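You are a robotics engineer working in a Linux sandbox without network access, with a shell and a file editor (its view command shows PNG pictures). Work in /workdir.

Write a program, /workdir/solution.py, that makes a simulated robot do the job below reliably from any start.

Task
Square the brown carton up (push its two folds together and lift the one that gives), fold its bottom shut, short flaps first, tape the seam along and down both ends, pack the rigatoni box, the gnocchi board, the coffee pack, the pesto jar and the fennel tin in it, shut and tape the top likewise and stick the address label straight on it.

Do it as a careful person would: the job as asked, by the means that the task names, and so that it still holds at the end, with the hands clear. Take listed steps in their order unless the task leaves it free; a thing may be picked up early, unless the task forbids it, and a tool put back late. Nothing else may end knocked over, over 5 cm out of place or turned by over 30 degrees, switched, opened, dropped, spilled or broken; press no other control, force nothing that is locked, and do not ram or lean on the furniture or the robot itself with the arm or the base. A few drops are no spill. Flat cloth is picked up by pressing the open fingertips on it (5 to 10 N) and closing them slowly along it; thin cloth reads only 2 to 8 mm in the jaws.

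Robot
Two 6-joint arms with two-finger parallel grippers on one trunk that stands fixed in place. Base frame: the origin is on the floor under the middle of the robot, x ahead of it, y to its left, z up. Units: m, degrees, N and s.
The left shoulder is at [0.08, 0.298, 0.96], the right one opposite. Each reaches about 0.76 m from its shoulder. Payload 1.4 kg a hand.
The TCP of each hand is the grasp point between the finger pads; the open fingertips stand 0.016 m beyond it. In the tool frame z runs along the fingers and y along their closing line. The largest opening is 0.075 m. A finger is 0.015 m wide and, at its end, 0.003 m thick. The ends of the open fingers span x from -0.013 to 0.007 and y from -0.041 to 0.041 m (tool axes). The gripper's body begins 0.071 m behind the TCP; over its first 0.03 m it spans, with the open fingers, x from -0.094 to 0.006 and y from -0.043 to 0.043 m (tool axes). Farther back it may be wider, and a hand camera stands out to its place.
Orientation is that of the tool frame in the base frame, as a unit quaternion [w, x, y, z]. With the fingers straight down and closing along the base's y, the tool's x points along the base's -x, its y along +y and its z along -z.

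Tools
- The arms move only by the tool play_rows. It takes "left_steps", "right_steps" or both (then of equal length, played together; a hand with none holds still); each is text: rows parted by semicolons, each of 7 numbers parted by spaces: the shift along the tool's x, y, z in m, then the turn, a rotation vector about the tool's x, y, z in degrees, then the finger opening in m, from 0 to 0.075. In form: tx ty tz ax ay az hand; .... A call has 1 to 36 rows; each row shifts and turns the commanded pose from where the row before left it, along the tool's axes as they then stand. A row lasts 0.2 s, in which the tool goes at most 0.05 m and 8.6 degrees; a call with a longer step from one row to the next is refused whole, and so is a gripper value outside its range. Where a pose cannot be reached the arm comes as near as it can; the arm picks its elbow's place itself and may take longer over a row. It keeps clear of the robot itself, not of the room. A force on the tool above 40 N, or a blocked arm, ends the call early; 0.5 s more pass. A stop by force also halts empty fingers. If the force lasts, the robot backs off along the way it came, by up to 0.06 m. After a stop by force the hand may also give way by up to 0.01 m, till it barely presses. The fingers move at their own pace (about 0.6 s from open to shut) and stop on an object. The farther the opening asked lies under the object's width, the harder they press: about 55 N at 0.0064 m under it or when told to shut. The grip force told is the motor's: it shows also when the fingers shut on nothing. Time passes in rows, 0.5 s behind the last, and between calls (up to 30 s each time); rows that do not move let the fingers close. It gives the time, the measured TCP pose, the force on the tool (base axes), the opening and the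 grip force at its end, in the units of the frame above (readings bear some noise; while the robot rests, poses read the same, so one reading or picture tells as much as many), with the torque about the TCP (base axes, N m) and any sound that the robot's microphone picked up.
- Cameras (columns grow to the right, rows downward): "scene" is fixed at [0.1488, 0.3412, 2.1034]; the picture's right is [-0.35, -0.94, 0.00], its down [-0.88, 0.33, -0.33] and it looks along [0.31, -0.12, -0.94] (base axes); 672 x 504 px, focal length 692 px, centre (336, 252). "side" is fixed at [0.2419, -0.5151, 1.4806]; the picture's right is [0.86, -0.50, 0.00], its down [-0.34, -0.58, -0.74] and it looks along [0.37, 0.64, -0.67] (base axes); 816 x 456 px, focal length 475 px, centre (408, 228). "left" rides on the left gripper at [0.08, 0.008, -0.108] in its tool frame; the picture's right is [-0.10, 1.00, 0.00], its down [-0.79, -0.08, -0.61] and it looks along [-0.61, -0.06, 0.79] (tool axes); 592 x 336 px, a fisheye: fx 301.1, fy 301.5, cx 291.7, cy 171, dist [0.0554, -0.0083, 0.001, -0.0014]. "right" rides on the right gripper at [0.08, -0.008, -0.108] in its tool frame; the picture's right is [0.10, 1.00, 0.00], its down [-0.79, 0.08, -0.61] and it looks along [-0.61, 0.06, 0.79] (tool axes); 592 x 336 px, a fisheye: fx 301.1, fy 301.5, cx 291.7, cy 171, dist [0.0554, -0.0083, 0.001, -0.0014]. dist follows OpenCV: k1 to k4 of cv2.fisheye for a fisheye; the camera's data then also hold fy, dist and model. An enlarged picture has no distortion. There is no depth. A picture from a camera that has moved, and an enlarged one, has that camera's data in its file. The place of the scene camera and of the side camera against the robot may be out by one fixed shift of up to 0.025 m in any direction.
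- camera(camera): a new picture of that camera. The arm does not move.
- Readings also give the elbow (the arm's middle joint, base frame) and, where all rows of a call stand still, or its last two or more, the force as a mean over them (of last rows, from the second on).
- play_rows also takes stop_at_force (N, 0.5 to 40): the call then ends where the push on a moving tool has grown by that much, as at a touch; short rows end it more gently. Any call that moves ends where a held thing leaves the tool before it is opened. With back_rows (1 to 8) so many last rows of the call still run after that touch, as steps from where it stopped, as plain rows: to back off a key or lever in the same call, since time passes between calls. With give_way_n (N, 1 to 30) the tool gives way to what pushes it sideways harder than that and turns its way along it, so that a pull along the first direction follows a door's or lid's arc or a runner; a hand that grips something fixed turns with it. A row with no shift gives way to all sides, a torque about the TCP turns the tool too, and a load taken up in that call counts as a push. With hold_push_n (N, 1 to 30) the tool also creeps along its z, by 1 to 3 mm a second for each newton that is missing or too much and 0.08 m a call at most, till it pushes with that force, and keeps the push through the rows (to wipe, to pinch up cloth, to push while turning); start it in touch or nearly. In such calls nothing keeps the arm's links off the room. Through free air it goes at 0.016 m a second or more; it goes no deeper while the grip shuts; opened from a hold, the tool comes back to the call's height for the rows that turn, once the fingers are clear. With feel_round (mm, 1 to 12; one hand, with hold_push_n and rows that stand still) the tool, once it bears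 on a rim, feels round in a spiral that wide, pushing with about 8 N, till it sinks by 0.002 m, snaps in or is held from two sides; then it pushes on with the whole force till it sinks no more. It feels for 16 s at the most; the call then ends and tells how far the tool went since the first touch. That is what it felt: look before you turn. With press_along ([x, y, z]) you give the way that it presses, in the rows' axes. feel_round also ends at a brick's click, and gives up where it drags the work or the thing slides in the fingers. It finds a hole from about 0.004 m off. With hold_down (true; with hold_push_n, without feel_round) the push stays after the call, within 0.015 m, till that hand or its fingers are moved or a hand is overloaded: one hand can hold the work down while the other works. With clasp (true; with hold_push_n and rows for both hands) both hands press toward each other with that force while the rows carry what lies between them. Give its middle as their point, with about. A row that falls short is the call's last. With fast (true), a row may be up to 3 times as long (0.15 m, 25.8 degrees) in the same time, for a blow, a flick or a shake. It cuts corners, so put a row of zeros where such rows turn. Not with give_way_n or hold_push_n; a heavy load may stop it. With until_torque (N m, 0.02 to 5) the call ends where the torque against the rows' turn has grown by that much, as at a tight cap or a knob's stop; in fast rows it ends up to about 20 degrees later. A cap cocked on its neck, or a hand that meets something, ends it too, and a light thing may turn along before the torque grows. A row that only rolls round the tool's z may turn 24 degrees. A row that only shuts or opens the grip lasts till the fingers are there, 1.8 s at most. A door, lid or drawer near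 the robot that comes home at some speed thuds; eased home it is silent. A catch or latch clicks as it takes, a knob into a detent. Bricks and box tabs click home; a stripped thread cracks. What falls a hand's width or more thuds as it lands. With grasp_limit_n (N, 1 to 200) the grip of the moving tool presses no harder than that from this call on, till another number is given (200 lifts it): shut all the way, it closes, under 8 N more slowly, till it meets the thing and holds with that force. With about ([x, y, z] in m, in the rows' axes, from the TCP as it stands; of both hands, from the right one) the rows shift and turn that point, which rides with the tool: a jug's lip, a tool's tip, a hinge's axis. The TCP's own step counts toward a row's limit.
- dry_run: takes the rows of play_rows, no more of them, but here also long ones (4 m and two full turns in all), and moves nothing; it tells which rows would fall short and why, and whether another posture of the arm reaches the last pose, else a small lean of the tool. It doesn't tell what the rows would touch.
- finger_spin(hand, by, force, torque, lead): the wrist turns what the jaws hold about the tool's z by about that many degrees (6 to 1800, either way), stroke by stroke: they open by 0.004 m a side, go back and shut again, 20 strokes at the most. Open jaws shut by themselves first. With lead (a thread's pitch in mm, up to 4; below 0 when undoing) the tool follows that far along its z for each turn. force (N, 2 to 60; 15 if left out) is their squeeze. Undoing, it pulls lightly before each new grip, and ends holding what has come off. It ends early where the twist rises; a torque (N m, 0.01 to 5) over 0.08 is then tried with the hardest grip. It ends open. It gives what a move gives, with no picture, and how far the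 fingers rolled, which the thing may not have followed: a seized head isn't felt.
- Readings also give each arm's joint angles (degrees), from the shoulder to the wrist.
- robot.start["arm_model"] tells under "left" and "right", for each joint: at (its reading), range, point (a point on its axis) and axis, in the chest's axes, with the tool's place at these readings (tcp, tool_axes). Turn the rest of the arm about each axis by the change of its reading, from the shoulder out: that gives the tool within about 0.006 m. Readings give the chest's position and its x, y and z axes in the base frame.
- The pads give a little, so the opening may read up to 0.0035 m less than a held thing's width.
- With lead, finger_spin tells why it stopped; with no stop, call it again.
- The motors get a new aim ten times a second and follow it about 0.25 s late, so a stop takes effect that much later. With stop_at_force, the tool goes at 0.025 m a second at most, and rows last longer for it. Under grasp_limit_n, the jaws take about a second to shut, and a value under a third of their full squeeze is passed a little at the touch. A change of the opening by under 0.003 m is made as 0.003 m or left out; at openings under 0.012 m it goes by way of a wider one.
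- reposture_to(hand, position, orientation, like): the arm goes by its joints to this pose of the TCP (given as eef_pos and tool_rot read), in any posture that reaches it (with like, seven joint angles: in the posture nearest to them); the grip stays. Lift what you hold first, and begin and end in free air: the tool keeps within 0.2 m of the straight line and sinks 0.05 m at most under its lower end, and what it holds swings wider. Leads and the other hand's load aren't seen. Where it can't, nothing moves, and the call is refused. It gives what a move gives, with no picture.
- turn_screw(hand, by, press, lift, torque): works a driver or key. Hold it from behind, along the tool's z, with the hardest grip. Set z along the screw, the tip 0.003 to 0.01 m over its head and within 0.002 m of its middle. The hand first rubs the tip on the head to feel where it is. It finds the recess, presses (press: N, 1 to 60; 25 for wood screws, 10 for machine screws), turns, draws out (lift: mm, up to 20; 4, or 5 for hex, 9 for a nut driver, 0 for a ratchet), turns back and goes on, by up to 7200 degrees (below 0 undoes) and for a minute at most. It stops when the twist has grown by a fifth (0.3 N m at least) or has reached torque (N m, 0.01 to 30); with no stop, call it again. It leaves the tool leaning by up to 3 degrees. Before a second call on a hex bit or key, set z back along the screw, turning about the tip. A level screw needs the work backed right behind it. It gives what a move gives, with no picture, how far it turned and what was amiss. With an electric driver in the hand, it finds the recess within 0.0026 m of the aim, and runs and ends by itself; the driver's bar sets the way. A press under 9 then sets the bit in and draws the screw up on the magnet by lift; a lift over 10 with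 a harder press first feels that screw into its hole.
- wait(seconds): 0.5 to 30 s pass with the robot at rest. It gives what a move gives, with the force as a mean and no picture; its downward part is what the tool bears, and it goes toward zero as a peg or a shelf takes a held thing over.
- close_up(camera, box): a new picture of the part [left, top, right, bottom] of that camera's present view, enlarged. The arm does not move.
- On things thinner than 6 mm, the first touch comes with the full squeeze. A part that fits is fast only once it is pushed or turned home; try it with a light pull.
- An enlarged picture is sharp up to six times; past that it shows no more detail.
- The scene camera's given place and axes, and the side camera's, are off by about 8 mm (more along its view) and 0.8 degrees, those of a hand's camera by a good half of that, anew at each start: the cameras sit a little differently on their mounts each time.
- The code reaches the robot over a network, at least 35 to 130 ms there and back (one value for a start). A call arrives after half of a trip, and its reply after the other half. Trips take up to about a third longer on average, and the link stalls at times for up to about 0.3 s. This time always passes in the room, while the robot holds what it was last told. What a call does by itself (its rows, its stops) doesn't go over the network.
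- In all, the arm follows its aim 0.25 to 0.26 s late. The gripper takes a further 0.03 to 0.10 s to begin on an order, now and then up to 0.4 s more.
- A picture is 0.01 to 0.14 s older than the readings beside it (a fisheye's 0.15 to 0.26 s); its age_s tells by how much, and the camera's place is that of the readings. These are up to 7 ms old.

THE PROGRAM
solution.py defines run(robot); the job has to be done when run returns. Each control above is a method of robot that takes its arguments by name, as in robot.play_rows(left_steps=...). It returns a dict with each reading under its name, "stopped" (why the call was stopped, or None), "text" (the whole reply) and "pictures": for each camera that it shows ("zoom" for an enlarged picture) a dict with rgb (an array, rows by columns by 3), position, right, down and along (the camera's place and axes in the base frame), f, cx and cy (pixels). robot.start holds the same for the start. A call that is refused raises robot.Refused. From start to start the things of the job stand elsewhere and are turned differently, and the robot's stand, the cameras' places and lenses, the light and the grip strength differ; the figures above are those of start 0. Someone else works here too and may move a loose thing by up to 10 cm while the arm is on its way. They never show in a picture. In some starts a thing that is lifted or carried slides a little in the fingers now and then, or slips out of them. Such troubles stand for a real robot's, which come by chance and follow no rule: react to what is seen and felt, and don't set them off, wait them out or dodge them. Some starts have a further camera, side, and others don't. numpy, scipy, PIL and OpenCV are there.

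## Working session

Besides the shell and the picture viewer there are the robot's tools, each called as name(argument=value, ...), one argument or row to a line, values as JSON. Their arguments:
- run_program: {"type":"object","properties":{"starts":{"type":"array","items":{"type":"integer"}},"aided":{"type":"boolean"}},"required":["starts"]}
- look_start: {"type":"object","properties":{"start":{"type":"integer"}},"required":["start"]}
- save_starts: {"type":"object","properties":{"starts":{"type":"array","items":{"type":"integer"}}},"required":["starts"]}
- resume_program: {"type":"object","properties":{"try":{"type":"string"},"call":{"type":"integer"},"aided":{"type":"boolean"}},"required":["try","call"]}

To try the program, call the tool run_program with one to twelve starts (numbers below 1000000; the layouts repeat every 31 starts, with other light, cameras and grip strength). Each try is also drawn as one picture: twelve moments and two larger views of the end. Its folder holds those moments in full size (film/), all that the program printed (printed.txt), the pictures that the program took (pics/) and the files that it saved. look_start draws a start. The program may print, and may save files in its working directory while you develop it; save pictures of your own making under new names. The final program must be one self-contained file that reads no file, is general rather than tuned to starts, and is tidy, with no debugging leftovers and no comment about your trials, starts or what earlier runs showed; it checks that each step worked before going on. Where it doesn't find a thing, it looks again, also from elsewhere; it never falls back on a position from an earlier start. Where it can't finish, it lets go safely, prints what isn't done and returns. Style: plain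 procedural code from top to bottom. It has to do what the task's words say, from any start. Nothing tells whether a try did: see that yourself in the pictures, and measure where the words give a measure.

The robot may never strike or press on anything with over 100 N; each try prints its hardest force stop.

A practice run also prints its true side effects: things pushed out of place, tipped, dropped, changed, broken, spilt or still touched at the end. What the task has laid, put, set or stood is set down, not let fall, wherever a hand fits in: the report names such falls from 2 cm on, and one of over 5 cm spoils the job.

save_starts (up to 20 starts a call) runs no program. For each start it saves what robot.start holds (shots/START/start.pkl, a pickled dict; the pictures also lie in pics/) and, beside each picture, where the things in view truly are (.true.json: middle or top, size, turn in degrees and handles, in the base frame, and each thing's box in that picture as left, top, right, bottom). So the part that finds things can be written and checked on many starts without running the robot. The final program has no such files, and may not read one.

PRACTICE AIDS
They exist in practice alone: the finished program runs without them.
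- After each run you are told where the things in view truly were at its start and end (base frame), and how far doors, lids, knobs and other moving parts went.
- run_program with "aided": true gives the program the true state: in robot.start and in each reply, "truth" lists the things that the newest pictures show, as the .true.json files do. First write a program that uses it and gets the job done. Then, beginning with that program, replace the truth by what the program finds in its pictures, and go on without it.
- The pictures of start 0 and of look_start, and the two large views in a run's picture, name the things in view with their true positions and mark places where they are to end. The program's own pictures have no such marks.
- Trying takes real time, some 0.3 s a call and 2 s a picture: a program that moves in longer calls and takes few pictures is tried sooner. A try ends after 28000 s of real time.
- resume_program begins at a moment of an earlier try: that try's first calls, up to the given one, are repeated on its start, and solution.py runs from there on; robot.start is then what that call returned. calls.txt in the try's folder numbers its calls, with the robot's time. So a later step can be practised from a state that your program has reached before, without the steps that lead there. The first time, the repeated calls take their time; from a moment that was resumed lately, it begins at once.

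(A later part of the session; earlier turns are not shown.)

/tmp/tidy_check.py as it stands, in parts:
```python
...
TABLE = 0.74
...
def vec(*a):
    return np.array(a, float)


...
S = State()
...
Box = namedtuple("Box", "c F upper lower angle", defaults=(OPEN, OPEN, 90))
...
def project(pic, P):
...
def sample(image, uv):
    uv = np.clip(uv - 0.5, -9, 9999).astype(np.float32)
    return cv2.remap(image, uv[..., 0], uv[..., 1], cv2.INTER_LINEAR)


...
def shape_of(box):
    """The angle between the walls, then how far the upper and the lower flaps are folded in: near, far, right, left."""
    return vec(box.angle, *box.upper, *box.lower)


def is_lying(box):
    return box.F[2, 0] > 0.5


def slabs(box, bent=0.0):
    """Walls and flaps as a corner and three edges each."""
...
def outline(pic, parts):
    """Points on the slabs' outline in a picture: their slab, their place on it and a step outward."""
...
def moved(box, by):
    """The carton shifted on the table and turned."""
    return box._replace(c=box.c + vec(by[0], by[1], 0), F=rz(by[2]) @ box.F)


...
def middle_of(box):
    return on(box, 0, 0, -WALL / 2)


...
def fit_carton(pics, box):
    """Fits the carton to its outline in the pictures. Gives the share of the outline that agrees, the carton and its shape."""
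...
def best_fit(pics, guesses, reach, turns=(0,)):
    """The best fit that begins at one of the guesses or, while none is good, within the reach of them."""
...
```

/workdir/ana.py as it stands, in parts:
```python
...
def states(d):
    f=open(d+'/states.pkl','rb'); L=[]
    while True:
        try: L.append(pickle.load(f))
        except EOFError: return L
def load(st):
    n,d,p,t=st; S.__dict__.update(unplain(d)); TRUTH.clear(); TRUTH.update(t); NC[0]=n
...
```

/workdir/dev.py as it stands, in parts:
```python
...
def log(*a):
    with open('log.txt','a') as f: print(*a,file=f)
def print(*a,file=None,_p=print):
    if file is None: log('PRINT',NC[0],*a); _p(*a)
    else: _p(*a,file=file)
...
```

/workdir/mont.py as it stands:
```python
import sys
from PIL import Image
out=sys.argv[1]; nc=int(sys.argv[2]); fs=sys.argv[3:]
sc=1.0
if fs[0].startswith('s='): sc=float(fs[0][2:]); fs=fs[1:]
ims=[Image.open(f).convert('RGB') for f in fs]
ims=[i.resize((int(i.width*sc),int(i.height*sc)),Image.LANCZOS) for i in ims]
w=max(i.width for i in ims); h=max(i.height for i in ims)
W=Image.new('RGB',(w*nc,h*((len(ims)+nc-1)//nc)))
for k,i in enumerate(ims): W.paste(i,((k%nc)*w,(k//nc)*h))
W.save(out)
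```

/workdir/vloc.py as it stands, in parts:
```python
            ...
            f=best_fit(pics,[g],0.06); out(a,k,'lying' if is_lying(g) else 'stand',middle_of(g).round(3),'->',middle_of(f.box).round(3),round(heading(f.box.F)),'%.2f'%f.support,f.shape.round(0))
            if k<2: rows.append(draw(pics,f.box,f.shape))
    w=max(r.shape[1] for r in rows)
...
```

```bash
cd /workdir; R=runs/074_start105/pics; Q=runs/074_start104; python3 mont.py v/m.png 3 s=0.85 $R/655_scene.png $R/657_right.png $R/661_right.png $Q/pics/294_left.png $Q/pics/300_zoom.png $Q/pics/307_zoom.png $Q/pics/313_scene.png $Q/p267_STOP.png; sed -n 8,70p job.py
```

```text
def need(result, what):
    if not result:
        raise Unfinished(what)
    return result


def doubt(place, name):
    """Breaks a move off for a new look, unless such a look has just shown the thing at this same place."""
    if np.linalg.norm(place - S.doubted) > 0.005:
        S.doubted = place
        raise Stopped("the %s is not where it was seen" % name)


def both(pairs):
    return {h: [pair[h] for pair in pairs] for h in SIDE}


def put_back(hand):
    """Sets what the hand holds down where it was taken."""
    source, here = S.sources[hand], Way(*pose(hand), 0)
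    if np.linalg.norm((source.p - here.p)[:2]) > 0.03:
        high = 1.0 if hand == "right" else 0.85
        play({hand: [raised(here, max(0.08, high - here.p[2]))]}, step=0.015)
        play({hand: swing_path(hand, raised(source, high - source.p[2]))}, step=0.02, swing=5)
    play({hand: [raised(source, 0.02)]}, step=0.02)
    play({hand: [source]}, step=0.008, rest=1)


def back_off():
    """Puts back what the hands hold, opens them and draws them back and up."""
    call("wait", seconds=1)
    for hand in SIDE:
        with suppress(Stopped):
            if hand in S.sources and width(hand) > 0.015:
                put_back(hand)
        unload(hand)
        way = Way(*pose(hand), max(S.cmd[hand].grip, min(0.075, width(hand) + 0.015)))
        with suppress(Stopped):
            if np.linalg.norm(way.p - arm_points(hand, REST)[4]) > 0.1:
                play({hand: [S.cmd[hand]._replace(grip=way.grip)]}, rest=2)
                paths = [[drawn_back(way, 0.6 * by), raised(drawn_back(way, by), max(0.02, 0.96 - way.p[2]))] for by in (0.07, 0.03, 0)]
                for path in sorted(paths, key=lambda path: strain([{hand: way} for way in path]) // 8):
                    with suppress(Stopped):
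                        play({hand: path}, step=0.015)
                        break


def unload(hand):
    S.point[hand], S.load[hand] = TIP, (0.0, ZERO)
    S.sources.pop(hand, None)


def tried(action, *args):
    """Runs an action; if a move of it is stopped, the hands back off."""
    try:
        action(*args)
        return True
    except Stopped as why:
        print("Stopped:", why)
        back_off()
        return False
```

View /workdir/v/m.png

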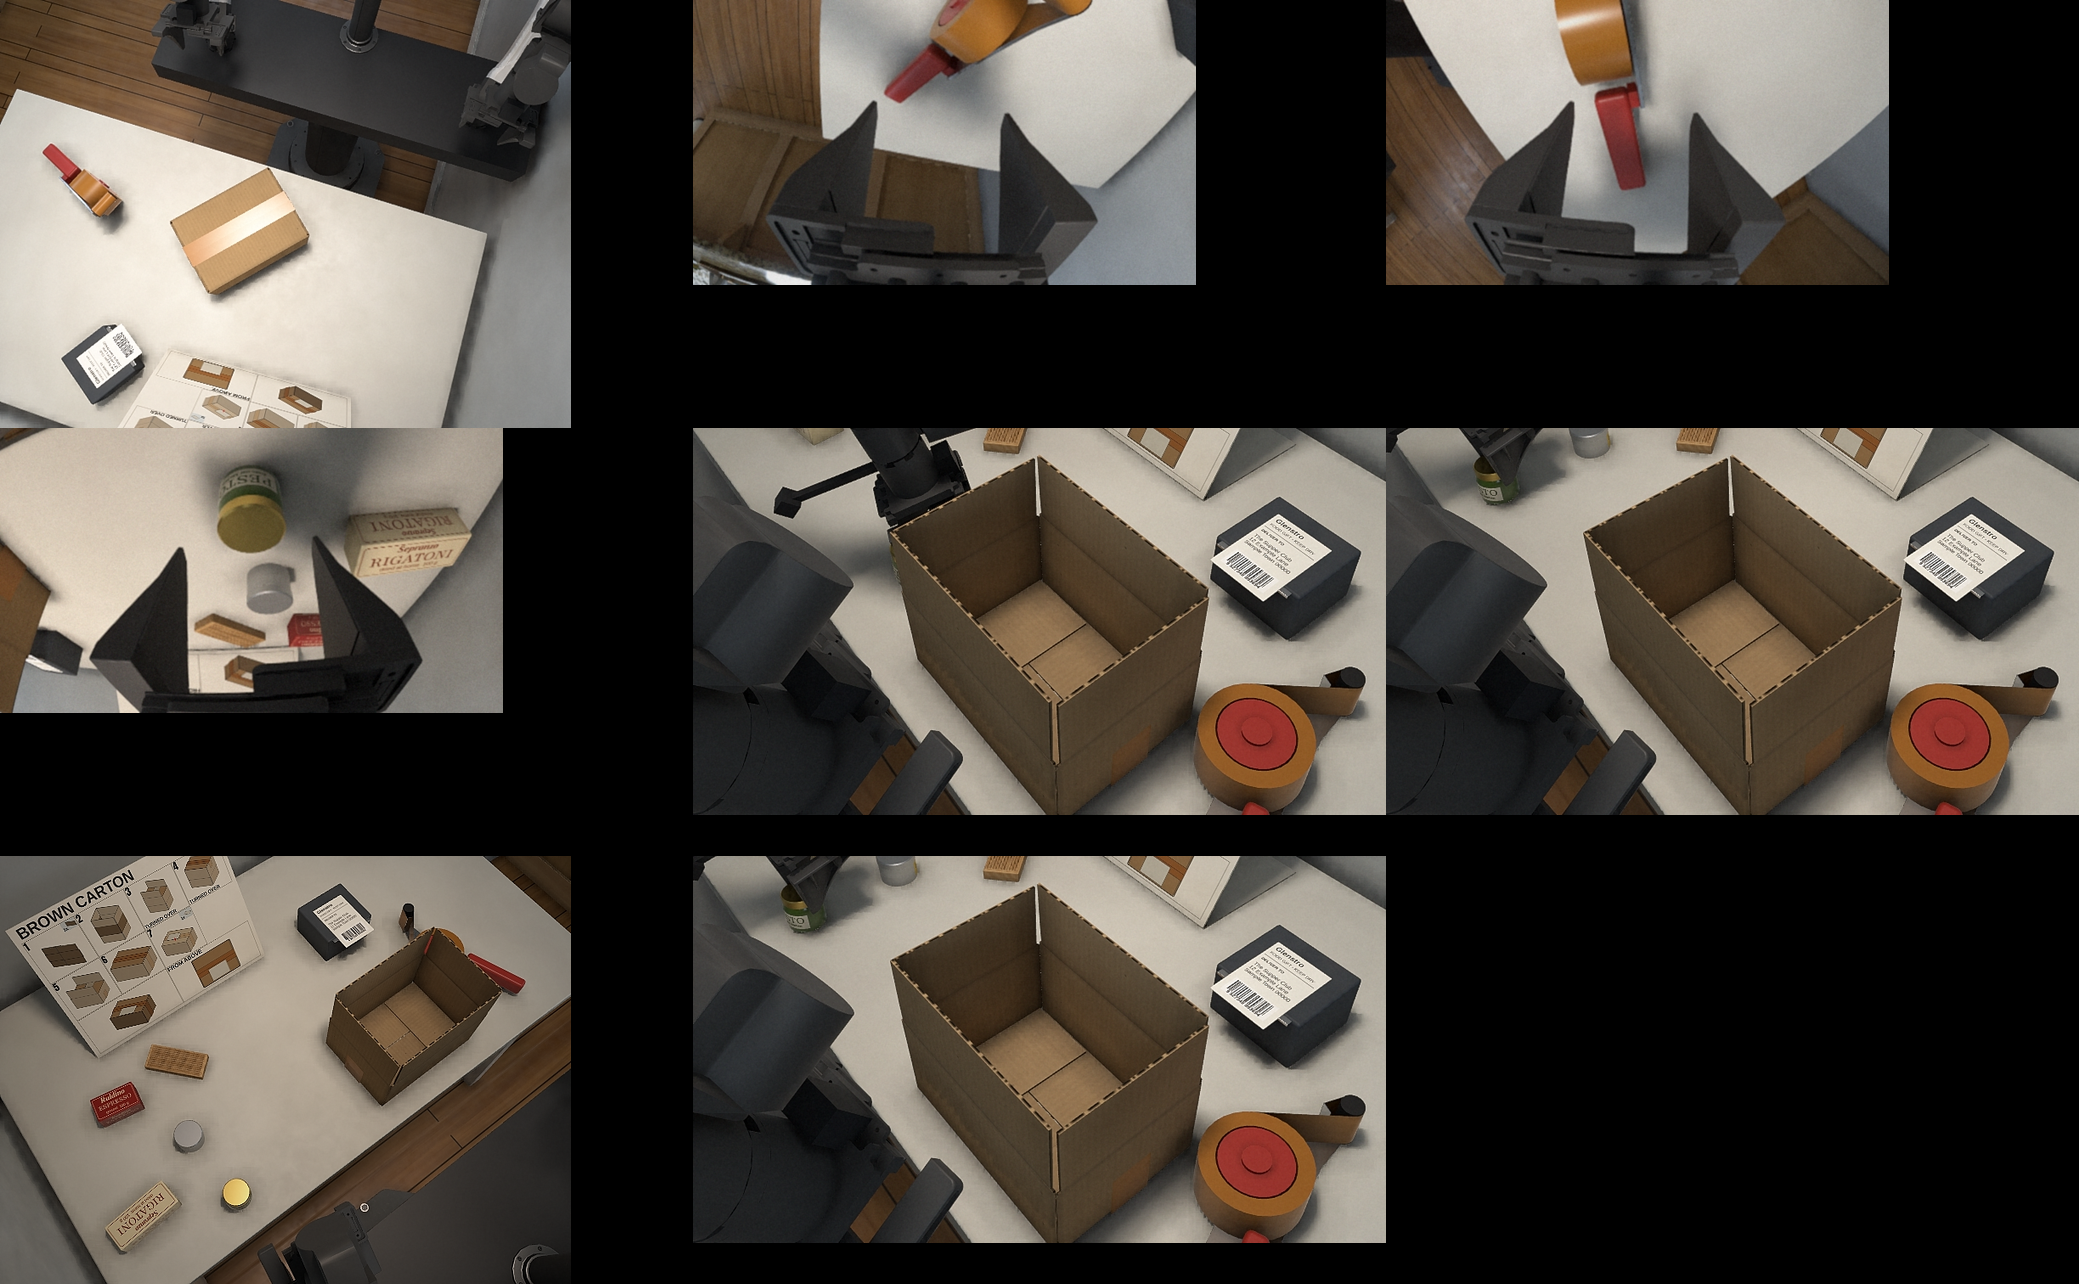

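```bash
cd /workdir; export OMP_NUM_THREADS=1 OPENBLAS_NUM_THREADS=1; sed -i 's/if k<2: rows/if k<1: rows/' vloc.py; python3 vloc.py 074_101_104 074_101_272 074_104_250 074_101_516 | cut -c1-150
```

```text
074_101_104 0 stand [ 0.42  -0.07   0.882] -> [ 0.415 -0.067  0.882] 4 0.39 [85.  1. -1.  1. -1. -0.  0. -0.  0.]
074_101_104 1 lying [ 0.45  -0.07   0.828] -> [ 0.4   -0.119  0.828] 3 0.13 [91.  0.  0.  0.  0.  0. -0. -0. -0.]
074_101_104 2 lying [ 0.384 -0.184  0.828] -> [ 0.391 -0.11   0.828] -3 0.15 [91.  0.  0.  0.  0.  0.  0. -0. -0.]
074_101_104 3 stand [ 0.42  -0.07   0.882] -> [ 0.415 -0.062  0.882] 4 0.37 [81.  0. -1. -0. -0.  0.  0. -0.  0.]
074_101_104 4 stand [ 0.42  -0.07   0.882] -> [ 0.426 -0.111  0.882] 5 0.26 [117.   0.  -1.   0.  -0.   0.   0.   0.   0.]
074_101_272 0 stand [ 0.43  -0.17   0.799] -> [ 0.42  -0.167  0.799] 2 0.43 [90.  0. -1.  1. -0. 90. 90. 90. 90.]
074_101_272 1 lying [ 0.46  -0.17   0.828] -> [ 0.459 -0.171  0.828] 2 0.23 [90.  0.  0. -0. -0. 90. 90. 90. 90.]
074_101_272 2 lying [ 0.435 -0.065  0.828] -> [ 0.424 -0.134  0.828] 2 0.06 [90.  0.  0.  0.  0. 90. 90. 90. 90.]
074_104_250 0 stand [ 0.42  -0.14   0.799] -> [ 0.415 -0.142  0.799] 1 0.45 [90.  0. -1.  0.  0. 90. 90. 90. 90.]
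074_104_250 1 lying [ 0.45  -0.14   0.828] -> [ 0.468 -0.143  0.828] 1 0.32 [90.  0.  0. -0. -0. 90. 90. 90. 90.]
074_104_250 2 lying [ 0.438 -0.071  0.828] -> [ 0.469 -0.142  0.828] 1 0.31 [90. -0.  0. -1. -0. 90. 90. 90. 90.]
074_101_516 0 stand [ 0.45  -0.12   0.799] -> [ 0.455 -0.113  0.799] 47 0.53 [90. 47. 50. 88. 88. 90. 90. 90. 90.]
```

View /workdir/v/m.png

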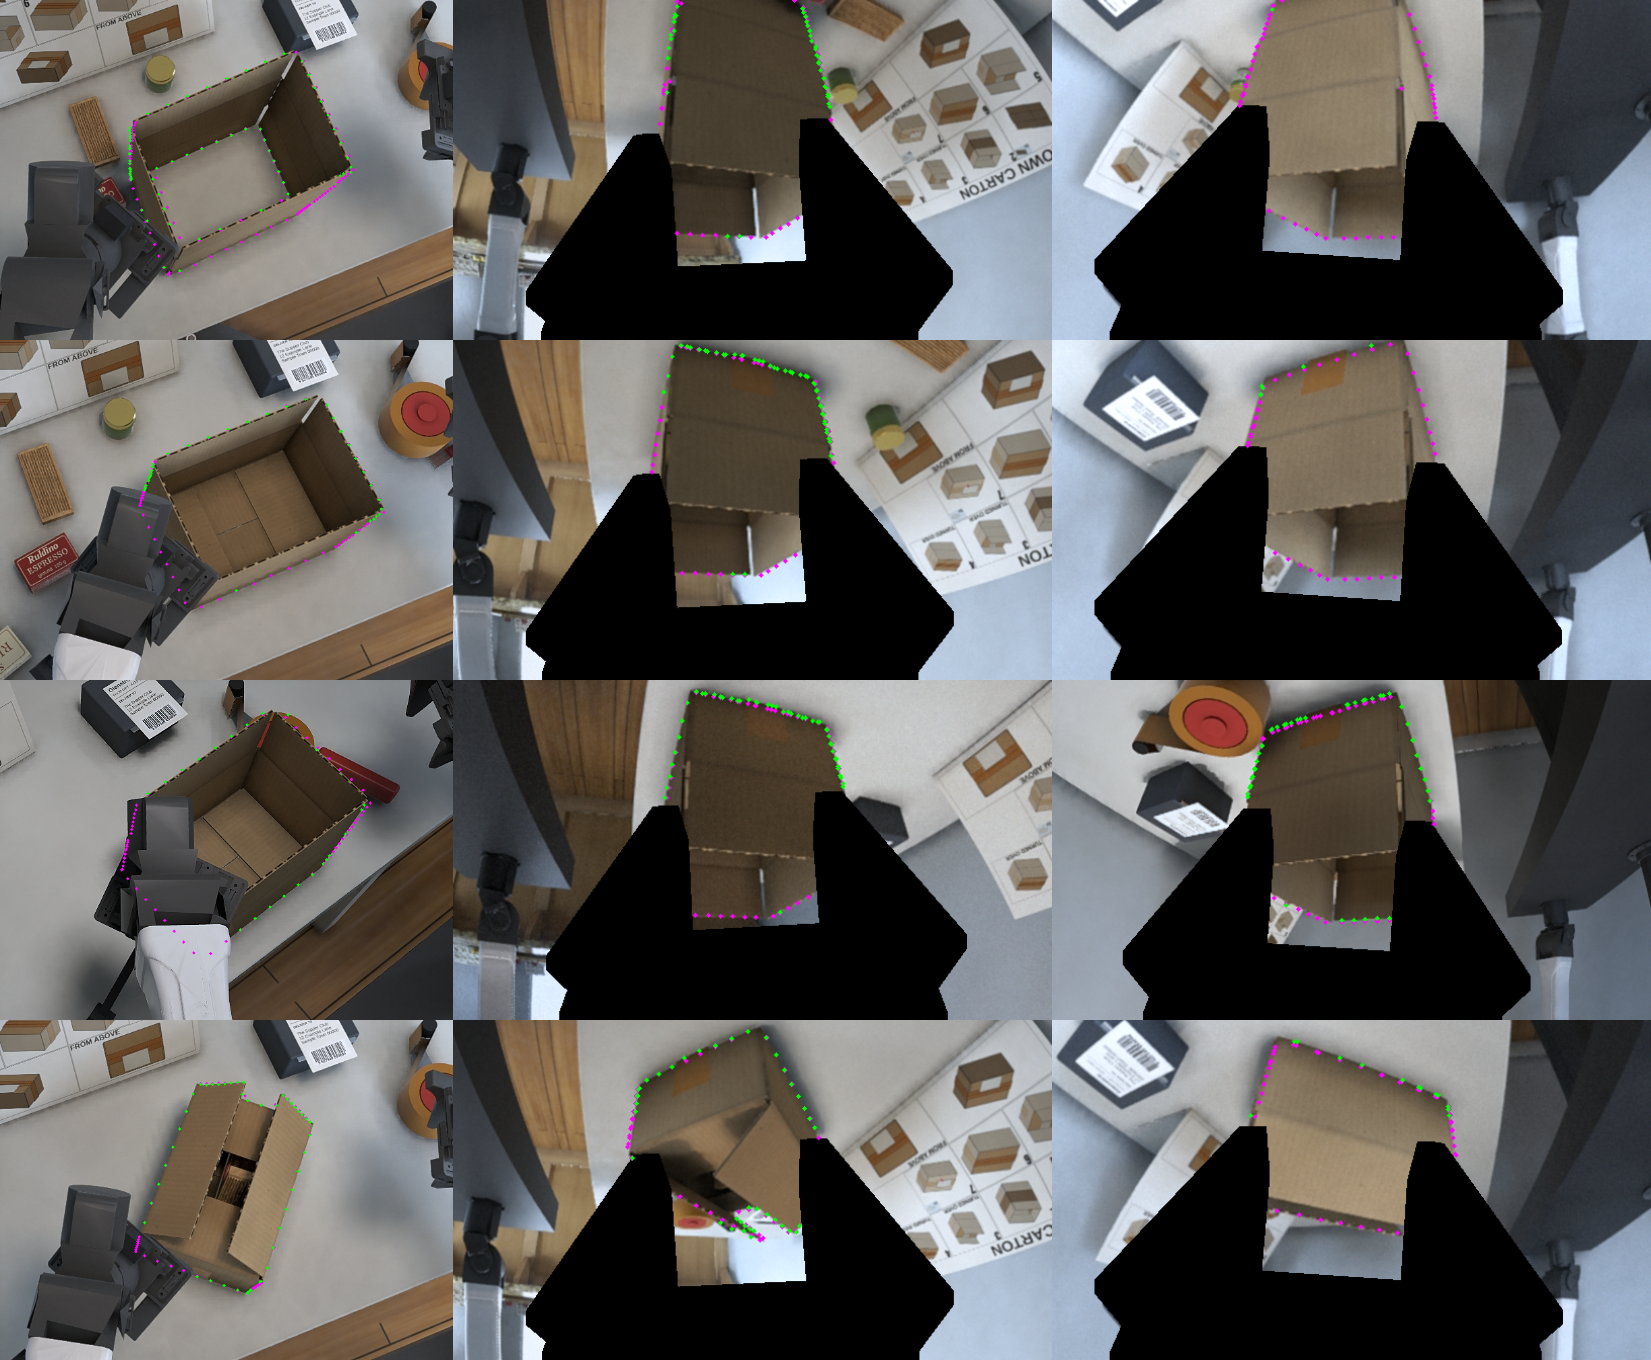

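```bash
cd /workdir; export OMP_NUM_THREADS=1 OPENBLAS_NUM_THREADS=1; for r in runs/06* runs/07*; do echo -n "$(basename $r):$(ls $r/loc_* 2>/dev/null | wc -l) "; done; echo; grep -n "support" job.py pack.py plan.py | cut -c1-170; grep -n "locate(" job.py pack.py | cut -c1-190; nproc
```

```text
060_start0:9 060_start14:13 060_start22:16 060_start28:18 060_start3:9 060_start5:10 060_start7:13 060_start9:9 061_start1:24 061_start10:20 061_start11:17 061_start12:13 061_start13:3 061_start15:17 061_start16:0 061_start17:13 061_start2:4 061_start4:20 061_start6:6 061_start8:6 062_start33:20 062_start49:27 062_start50:8 062_start51:19 062_start52:21 062_start54:22 062_start55:7 062_start56:21 062_start57:11 062_start58:32 062_start60:20 062_start61:13 063_start62:21 063_start63:22 063_start65:3 063_start66:20 063_start67:20 063_start68:23 063_start69:33 063_start70:20 063_start71:20 063_start72:4 063_start73:21 063_start74:19 064_start65:20 064_start72:18 064_start75:10 064_start76:22 064_start77:20 064_start79:22 064_start81:21 064_start84:21 064_start86:11 064_start89:19 064_start90:20 064_start92:21 065_start89:0 066_start89:0 067_start89:0 068_start89:0 069_start89:0 070_start89:0 071_start100:21 071_start64:19 071_start75:19 071_start80:20 071_start82:21 071_start83:24 071_start85:21 071_start86:28 071_start87:22 071_start88:21 071_start89:9 071_start91:24 072_start100:6 072_start64:6 072_start69:8 072_start75:6 072_start80:7 072_start82:6 072_start83:6 072_start85:7 072_start86:9 072_start87:7 072_start89:5 072_start91:6 073_start86:2 074_start101:20 074_start102:20 074_start103:19 074_start104:21 074_start105:19 074_start93:14 074_start94:5 074_start95:19 074_start96:21 074_start97:20 074_start98:20 074_start99:20 
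job.py:113:        box, support = calibrate(pics, box)
job.py:116:        if min(support.values()) > 0.45 and again.support > 0.4 and np.linalg.norm(again.box.c - box.c) < 0.004:
pack.py:201:        if again.support < 0.4 or np.linalg.norm(again.box.c - box.c) > 0.007 or abs(heading(again.box.F) - heading(box.F)) > 2.5:
plan.py:155:        if max(fit.support for fit in fits) > 0.6:
plan.py:157:    return max(fits, key=lambda fit: fit.support)
plan.py:164:    if fit.support < 0.42:
plan.py:170:        need(fit.support > 0.3, "the carton is not to be seen as it should stand")
job.py:334:    return locate(moved(box, shift), box).box
job.py:411:            fit = locate(*lying_on(base, (20, 2, 35)))
job.py:415:            fit = locate(*lying_on(end, (88, 65, 45)), box)
job.py:473:        box = locate(*[goal] if tried(shift_carton, box, goal) else [box, goal]).box
job.py:515:    return locate(goal, lying(on(goal, 0.03, 0, 0), heading(goal.F), lower=box.lower), box, *sheared)
job.py:527:                box = locate(goal, box).box
job.py:542:            box = locate(goal, standing(on(goal, 0, 0, -0.02), heading(goal.F), lower=SHUT), box).box
job.py:681:            _, box, (_, *leans) = locate(box._replace(upper=(5, 5, 5, 5)))
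job.py:684:                box = locate(box).box
job.py:687:        _, box, (_, near, far, *_) = locate(*(box._replace(upper=upper) for upper in (SPRUNG, (5, 40, 88, 88), (5, 5, 25, 25))))
job.py:1013:        box = locate(box._replace(upper=SHUT), box._replace(upper=SPRUNG)).box
pack.py:202:            box = locate(box).box
pack.py:221:    return locate(box).box
pack.py:325:        box = bring_carton(locate(box).box, labelling_spot())
pack.py:330:    at = label_place(locate(box).box)
1
```

```bash
cd /workdir; export OMP_NUM_THREADS=1 OPENBLAS_NUM_THREADS=1; cat > vset.py <<'E'
import sys,time,re
exec(open('vloc.py').read().split("if __name__")[0])
part=int(sys.argv[1]); D=sorted(glob.glob('runs/074_*')+glob.glob('runs/071_*')+glob.glob('runs/064_*'))[part::2]
R={}
for d in D:
    sts=states(d); log_=open(d+'/log.txt').read()
    for f in sorted(glob.glob(d+'/loc_*.pkl')):
        n=int(f[-7:-4]); m=re.search(r'^L%d (\d+),(-?\d+)/(-?\d+)( g(\d))? s'%n,log_,re.M)
        if not m: continue
        P,G,T,g,nc=pickle.load(open(f,'rb')); G=[Box(*x) for x in G]
        kinds={(is_lying(b),tuple(b.upper),tuple(b.lower)) for b in G}
        if len(kinds)<2: continue
        load([s for s in sts if s[0]<=n][-1])
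        pics=[dict(p,rgb=cv2.imdecode(p['rgb'],1).astype(np.float32)) for p in P]
        k=int(m[5] or 0)
        if d.endswith('074_start93') and n>260: k=0
        fits=[]
        for j,b in enumerate(G):
            kind=(is_lying(b),tuple(b.upper),tuple(b.lower)); right=kind==(is_lying(G[k]),tuple(G[k].upper),tuple(G[k].lower))
            if right and j!=k: continue
            start=b if right else b._replace(c=b.c+(vec(int(m[1])/100,int(m[2])/100,0)-middle_of(b))*vec(1,1,0))
            for sh in ([(0,0,0)] if right else [(0,0,0),(0.03,0,0),(-0.03,0,0)]):
                ft=best_fit(pics,[start],0.06) if right else fit_carton(pics,moved(start,sh))
                fits.append((right,ft.support,tuple(ft.box),ft.shape))
        R[f]=(S.edge,fits)
    pickle.dump(R,open('v/set%d.pkl'%part,'wb'))
E
(python3 vset.py 0 > /tmp/a0 2>&1 &) ; time python3 vset.py 1; cat /tmp/a0
```

```text
real	2m41.015s
user	2m31.613s
sys	0m0.479s
```

```bash
cd /workdir; export OMP_NUM_THREADS=1 OPENBLAS_NUM_THREADS=1; cat > vsc.py <<'E'
import sys,time,re
exec(open('vloc.py').read().split("if __name__")[0])
R={**pickle.load(open('v/set0.pkl','rb')),**pickle.load(open('v/set1.pkl','rb'))}
F=[]
for f,(edge,fits) in R.items():
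    P,G,T,g,nc=pickle.load(open(f,'rb')); pics=[dict(p,rgb=cv2.imdecode(p['rgb'],1).astype(np.float32)) for p in P]
    rows=[]
    for right,sup,box,shape in fits:
        box=Box(*box); parts=slabs(box,shape-shape_of(box)); per=[]
        for pic in pics:
            slab,spot,uv,normal=outline(pic,parts)
            sc=0.001*pic["f"]/np.linalg.norm(middle_of(box)-pic["position"])
            if not len(uv): continue
            steps=np.linspace(-1,1,13)*(3*sc+4)
            rgb=sample(cv2.GaussianBlur(pic['rgb'],(0,0),0.8),uv[:,None]+steps[:,None]*normal[:,None])
            Pw=np.einsum("nk,nkj->nj",spot,parts[slab]); e=np.where(spot[:,1:2]%1>0,parts[slab,1],parts[slab,2])
            L=np.linalg.norm(project(pic,Pw+0.01*e)-uv,axis=1)*100/sc
            ray=Pw-pic['position']; bt=pic["position"][0]+ray[:,0]*(TABLE-pic["position"][2])/np.minimum(ray[:,2],-1e-6)>edge
            per.append((pic['name'],rgb,L,bt))
        rows.append((right,sup,per,(is_lying(box),box.upper,box.lower),shape))
    F.append((f,rows))
pickle.dump(F,open('v/feat.pkl','wb')); print(len(F))
E
time python3 vsc.py; cat > vsc2.py <<'E'
import pickle,numpy as np
F=pickle.load(open('v/feat.pkl','rb'))
def br(rgb): return (rgb[...,0]-rgb[...,2])/(rgb.sum(-1)+20)
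def ev(name,fn):
    M=[];Rr=[];W=[]
    for f,rows in F:
        s=[fn(r) for r in rows]; r=max(x for x,row in zip(s,rows) if row[0]); w=max(x for x,row in zip(s,rows) if not row[0])
        M.append((r-w,f[5:-4].replace('start','').replace('/loc',''),r,w)); Rr.append(r); W.append(w)
    M.sort(); print(name,'right pct',np.percentile(Rr,[0,2,10,50]).round(2),'wrong',np.percentile(W,[50,90,98,100]).round(2),'margin',np.percentile([m[0] for m in M],[2,10,50]).round(2))
    print('   ',' '.join('%s:%.2f/%.2f'%m[1:] for m in M[:7]))
ev('old',lambda r:r[1])
def generic(tb,te,weigh,arm):
    def fn(r):
        a=n=0
        for name,rgb,L,bt in r[2]:
            inner,outer=rgb[:,:2].mean(1),rgb[:,-2:].mean(1)
            d=np.linalg.norm(np.log(inner+10)-np.log(outer+10),axis=1)
            ok=(br(inner)>tb)&((d>te)|(br(inner)-br(outer)>0.05))
            w=L if weigh else np.ones(len(L))
            if arm and name=='scene': w=w*~((np.abs(br(inner))<0.04)&(np.abs(br(outer))<0.04)&(inner.mean(1)<0.6*np.percentile(outer.mean(1),75)))
            a+=(ok*w).sum(); n+=w.sum()
        return a/(n+1)
    return fn
if __name__=='__main__':
  for a in [(0.07,0.3,0,0),(0.07,0.3,1,0),(0.07,0.3,1,1),(0.07,0.5,1,1),(0.07,9,1,1),(0.05,0.2,1,1)]: ev(str(a),generic(*a))
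E
python3 vsc2.py
```

```text
254
old right pct [0.1  0.33 0.57 0.72] wrong [0.55 0.7  0.77 0.81] margin [-0.05  0.03  0.15]
    071_86_664:0.10/0.58 074_94_106:0.16/0.27 071_64_525:0.69/0.77 074_93_270:0.48/0.53 071_83_548:0.50/0.55 064_89_359:0.17/0.22 074_93_294:0.50/0.54
(0.07, 0.3, 0, 0) right pct [0.22 0.45 0.8  0.9 ] wrong [0.7  0.85 0.89 0.94] margin [-0.09  0.08  0.16]
    071_86_664:0.23/0.71 074_94_106:0.34/0.59 071_83_548:0.82/0.94 071_87_149:0.75/0.85 064_84_447:0.82/0.92 064_89_359:0.35/0.44 064_84_467:0.82/0.91
(0.07, 0.3, 1, 0) right pct [0.26 0.38 0.82 0.92] wrong [0.7  0.88 0.91 0.96] margin [-0.09  0.06  0.18]
    071_86_664:0.26/0.72 071_87_149:0.75/0.89 074_94_106:0.34/0.48 071_83_548:0.84/0.96 064_84_447:0.87/0.96 064_89_606:0.32/0.40 064_89_359:0.36/0.45
(0.07, 0.3, 1, 1) right pct [0.27 0.4  0.89 0.95] wrong [0.74 0.88 0.93 0.96] margin [-0.1   0.06  0.19]
    071_86_664:0.27/0.76 071_87_149:0.76/0.90 074_94_106:0.35/0.48 071_83_548:0.84/0.96 064_89_606:0.32/0.44 064_89_496:0.32/0.42 064_89_359:0.38/0.47
(0.07, 0.5, 1, 1) right pct [0.26 0.38 0.85 0.94] wrong [0.73 0.88 0.93 0.96] margin [-0.09  0.06  0.2 ]
    071_86_664:0.26/0.76 071_87_149:0.70/0.85 074_94_106:0.30/0.42 071_83_548:0.82/0.94 064_89_496:0.31/0.41 064_89_359:0.36/0.45 064_84_447:0.87/0.96
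(0.07, 9, 1, 1) right pct [0.25 0.3  0.73 0.9 ] wrong [0.66 0.85 0.89 0.93] margin [-0.08  0.06  0.19]
    071_86_664:0.25/0.76 071_87_149:0.59/0.73 074_94_106:0.28/0.37 071_83_548:0.79/0.88 064_84_447:0.85/0.93 064_89_606:0.26/0.34 071_91_556:0.84/0.91
(0.05, 0.2, 1, 1) right pct [0.29 0.43 0.91 0.97] wrong [0.76 0.89 0.95 0.98] margin [-0.11  0.06  0.18]
    071_86_664:0.34/0.76 074_94_106:0.40/0.58 064_89_496:0.34/0.48 071_87_149:0.83/0.96 071_83_548:0.87/0.98 071_86_808:0.29/0.40 064_89_606:0.35/0.46
real	0m20.708s
user	0m20.436s
sys	0m0.236s
```

```bash
cd /workdir; export OMP_NUM_THREADS=1 OPENBLAS_NUM_THREADS=1; cat > vsc3.py <<'E'
import vsc2
from vsc2 import *
A=[x for x in F if not any(k in x[0] for k in('064_start89','071_start86','074_start94'))]
def sub(kind):
    out=[]
    for f,rows in A:
        r=[x for x in rows if x[0]]
        if kind=='pose': w=[x for x in rows if not x[0] and (x[3][0],x[3][2])!=(r[0][3][0],r[0][3][2])]
        else: w=[x for x in rows if not x[0] and {r[0][3][1],x[3][1]}=={(90,90,90,90),(52,52,88,88)}]
        if w: out.append((f,r+w))
    return out
for kind in('pose','shut'):
    vsc2.F=sub(kind); print(kind,len(vsc2.F))
    ev('old',lambda r:r[1])
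    for a in [(0.07,0.3,0,0),(0.07,0.3,1,0),(0.07,0.3,1,1),(0.07,9,1,0)]: ev(str(a),generic(*a))
E
python3 vsc3.py
```

```text
old right pct [0.1  0.33 0.57 0.72] wrong [0.55 0.7  0.77 0.81] margin [-0.05  0.03  0.15]
    071_86_664:0.10/0.58 074_94_106:0.16/0.27 071_64_525:0.69/0.77 074_93_270:0.48/0.53 071_83_548:0.50/0.55 064_89_359:0.17/0.22 074_93_294:0.50/0.54
pose 102
old right pct [0.39 0.45 0.57 0.72] wrong [0.34 0.5  0.55 0.61] margin [-0.03  0.18  0.37]
    074_93_270:0.48/0.53 074_93_294:0.50/0.54 074_93_282:0.48/0.51 074_93_306:0.49/0.49 071_87_279:0.67/0.61 074_103_247:0.67/0.54 064_76_302:0.68/0.54
(0.07, 0.3, 0, 0) right pct [0.72 0.75 0.8  0.91] wrong [0.5  0.65 0.7  0.73] margin [0.25 0.29 0.37]
    064_86_270:0.72/0.51 074_98_239:0.94/0.73 074_103_247:0.93/0.68 071_83_281:0.91/0.66 071_88_248:0.94/0.68 074_93_282:0.80/0.54 071_64_248:0.98/0.71
(0.07, 0.3, 1, 0) right pct [0.75 0.77 0.81 0.92] wrong [0.48 0.61 0.68 0.69] margin [0.28 0.33 0.43]
    064_86_270:0.80/0.58 074_98_239:0.97/0.69 071_89_254:0.94/0.66 071_91_258:0.87/0.58 064_90_241:0.91/0.62 071_64_248:0.99/0.69 074_93_282:0.79/0.49
(0.07, 0.3, 1, 1) right pct [0.81 0.83 0.89 0.97] wrong [0.51 0.63 0.68 0.69] margin [0.29 0.33 0.44]
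    064_86_270:0.88/0.63 074_98_239:0.97/0.69 071_89_254:0.97/0.68 064_90_241:0.94/0.64 071_64_248:0.99/0.69 071_85_247:0.97/0.66 074_97_256:1.00/0.68
(0.07, 9, 1, 0) right pct [0.56 0.62 0.69 0.86] wrong [0.44 0.57 0.63 0.65] margin [0.18 0.28 0.41]
    064_76_290:0.57/0.43 074_96_292:0.56/0.43 064_65_238:0.63/0.45 074_103_247:0.73/0.53 071_87_267:0.69/0.48 071_88_248:0.82/0.60 074_93_294:0.62/0.38
shut 67
old right pct [0.5  0.52 0.61 0.76] wrong [0.62 0.73 0.78 0.79] margin [-0.04  0.07  0.14]
    071_64_525:0.69/0.77 071_83_548:0.50/0.55 071_91_556:0.58/0.61 064_76_188:0.77/0.72 074_96_201:0.68/0.63 071_83_606:0.54/0.48 071_88_539:0.70/0.63
(0.07, 0.3, 0, 0) right pct [0.74 0.78 0.83 0.93] wrong [0.78 0.87 0.88 0.94] margin [-0.02  0.08  0.13]
    071_83_548:0.82/0.94 071_91_556:0.83/0.87 071_64_525:0.90/0.88 074_96_586:0.87/0.85 074_96_201:0.88/0.84 064_76_188:0.74/0.66 074_104_211:0.82/0.74
(0.07, 0.3, 1, 0) right pct [0.8  0.8  0.84 0.94] wrong [0.79 0.89 0.93 0.96] margin [-0.01  0.07  0.14]
    071_83_548:0.84/0.96 071_91_556:0.85/0.88 074_96_586:0.87/0.85 071_64_525:0.94/0.91 064_76_629:0.88/0.83 074_96_201:0.86/0.80 064_92_568:0.99/0.93
(0.07, 0.3, 1, 1) right pct [0.84 0.86 0.91 0.99] wrong [0.81 0.9  0.94 0.96] margin [-0.01  0.07  0.16]
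    071_83_548:0.84/0.96 071_91_556:0.92/0.95 074_96_586:0.95/0.92 071_64_525:0.94/0.91 074_96_201:0.91/0.86 064_92_568:0.99/0.93 064_76_629:0.94/0.88
(0.07, 9, 1, 0) right pct [0.6  0.6  0.65 0.88] wrong [0.71 0.85 0.89 0.91] margin [-0.06  0.07  0.14]
    071_83_548:0.79/0.88 071_91_556:0.77/0.84 071_64_525:0.88/0.91 064_76_629:0.76/0.70 064_65_211:0.60/0.54 064_92_568:0.97/0.89 074_105_216:0.82/0.74
```

```bash
cd /workdir; export OMP_NUM_THREADS=1 OPENBLAS_NUM_THREADS=1; cat > t.py <<'E'
from vsc2 import *
fn=generic(0.07,0.3,1,0)
for f,rows in F:
    if any(k in f for k in('071_start83/loc_548','071_start91/loc_556','071_start64/loc_525','074_start96/loc_586','074_start96/loc_201','064_start92/loc_568','074_start94/loc_106')):
        print(f,[(r[0],r[3][0],r[3][1][0],round(r[1],2),round(fn(r),2),r[4][[0,1,2]].round(0).tolist()) for r in rows][:9])
E
python3 t.py | tail -7 | sed 's/np.float64//g;s/np.//g' | cut -c1-420; grep -h -B3 -A2 "^L548" runs/071_start83/log.txt | cut -c1-120;  grep -h -B3 -A2 "^L525" runs/071_start64/log.txt | cut -c1-120; grep -h -B3 -A2 "^L556" runs/071_start91/log.txt | cut -c1-120
```

```text
runs/074_start94/loc_106.pkl [(False, False_, 0, (0.19), (0.34), [93.0, 0.0, 0.0]), (False, False_, 0, (0.27), (0.48), [86.0, 0.0, 0.0]), (False, False_, 0, (0.18), (0.13), [90.0, 0.0, 0.0]), (True, True_, 0, (0.16), (0.34), [95.0, -0.0, 0.0]), (False, False_, 0, (0.13), (0.24), [73.0, 0.0, -0.0]), (False, False_, 0, (0.24), (0.45), [74.0, 0.0, 0.0]), (False, False_, 0, (0.15), (0.1), [73.0, 0.0, 0.0]), (False, False
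runs/074_start96/loc_201.pkl [(False, False_, 90, (0.63), (0.8), [90.0, 90.0, 90.0]), (False, False_, 90, (0.63), (0.8), [89.0, 90.0, 90.0]), (False, False_, 90, (0.63), (0.8), [90.0, 90.0, 90.0]), (True, False_, 52, (0.68), (0.86), [90.0, 54.0, 54.0])]
runs/074_start96/loc_586.pkl [(False, False_, 90, (0.57), (0.85), [90.0, 90.0, 90.0]), (False, False_, 90, (0.52), (0.85), [90.0, 90.0, 90.0]), (False, False_, 90, (0.57), (0.85), [90.0, 90.0, 90.0]), (True, False_, 52, (0.76), (0.87), [90.0, 54.0, 54.0])]
runs/064_start92/loc_568.pkl [(True, False_, 90, (0.9), (0.99), [90.0, 90.0, 90.0]), (False, False_, 52, (0.74), (0.86), [90.0, 58.0, 60.0]), (False, False_, 52, (0.74), (0.86), [90.0, 57.0, 60.0]), (False, False_, 52, (0.78), (0.93), [90.0, 58.0, 67.0])]
runs/071_start64/loc_525.pkl [(True, False_, 90, (0.69), (0.94), [90.0, 90.0, 90.0]), (False, False_, 52, (0.68), (0.91), [90.0, 53.0, 54.0]), (False, False_, 52, (0.77), (0.91), [90.0, 53.0, 54.0]), (False, False_, 52, (0.68), (0.91), [90.0, 53.0, 53.0])]
runs/071_start83/loc_548.pkl [(False, False_, 90, (0.45), (0.96), [90.0, 90.0, 90.0]), (False, False_, 90, (0.51), (0.95), [90.0, 90.0, 90.0]), (False, False_, 90, (0.55), (0.95), [90.0, 90.0, 90.0]), (True, False_, 52, (0.5), (0.84), [90.0, 58.0, 58.0])]
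runs/071_start91/loc_556.pkl [(True, False_, 90, (0.58), (0.85), [90.0, 90.0, 90.0]), (False, False_, 52, (0.61), (0.88), [90.0, 52.0, 54.0]), (False, False_, 52, (0.6), (0.88), [90.0, 56.0, 54.0]), (False, False_, 52, (0.6), (0.87), [90.0, 52.0, 54.0])]
cut 52 -5
gun 1.57 1.30 5
back [-10.   4.] 1.0
L548 46,-11/46 g1 s0.50 [58. 58.]
<turn1 548 1045s>
gun 1.58 0.55 20
gun 0.43 0.70 65
gun 0.75 1.09 66
PRINT 521 Not done: the tape gun does not lie as it lay.
L525 45,-9/49 s0.70
L536 46,-4/-13 s0.66
marks [1 1 1] [0 0 1 0] [1 1 0 0]
PRINT 540 Stopped: the tape is not cut
gun 1.25 1.49 7
back [21.  9.] 16.0
L556 48,-13/48 s0.58 off [ 16. -21.]
L567 46,2/-13 s0.59
marks [1 1 1] [1 1 2 1] [0 1 1 1]
```

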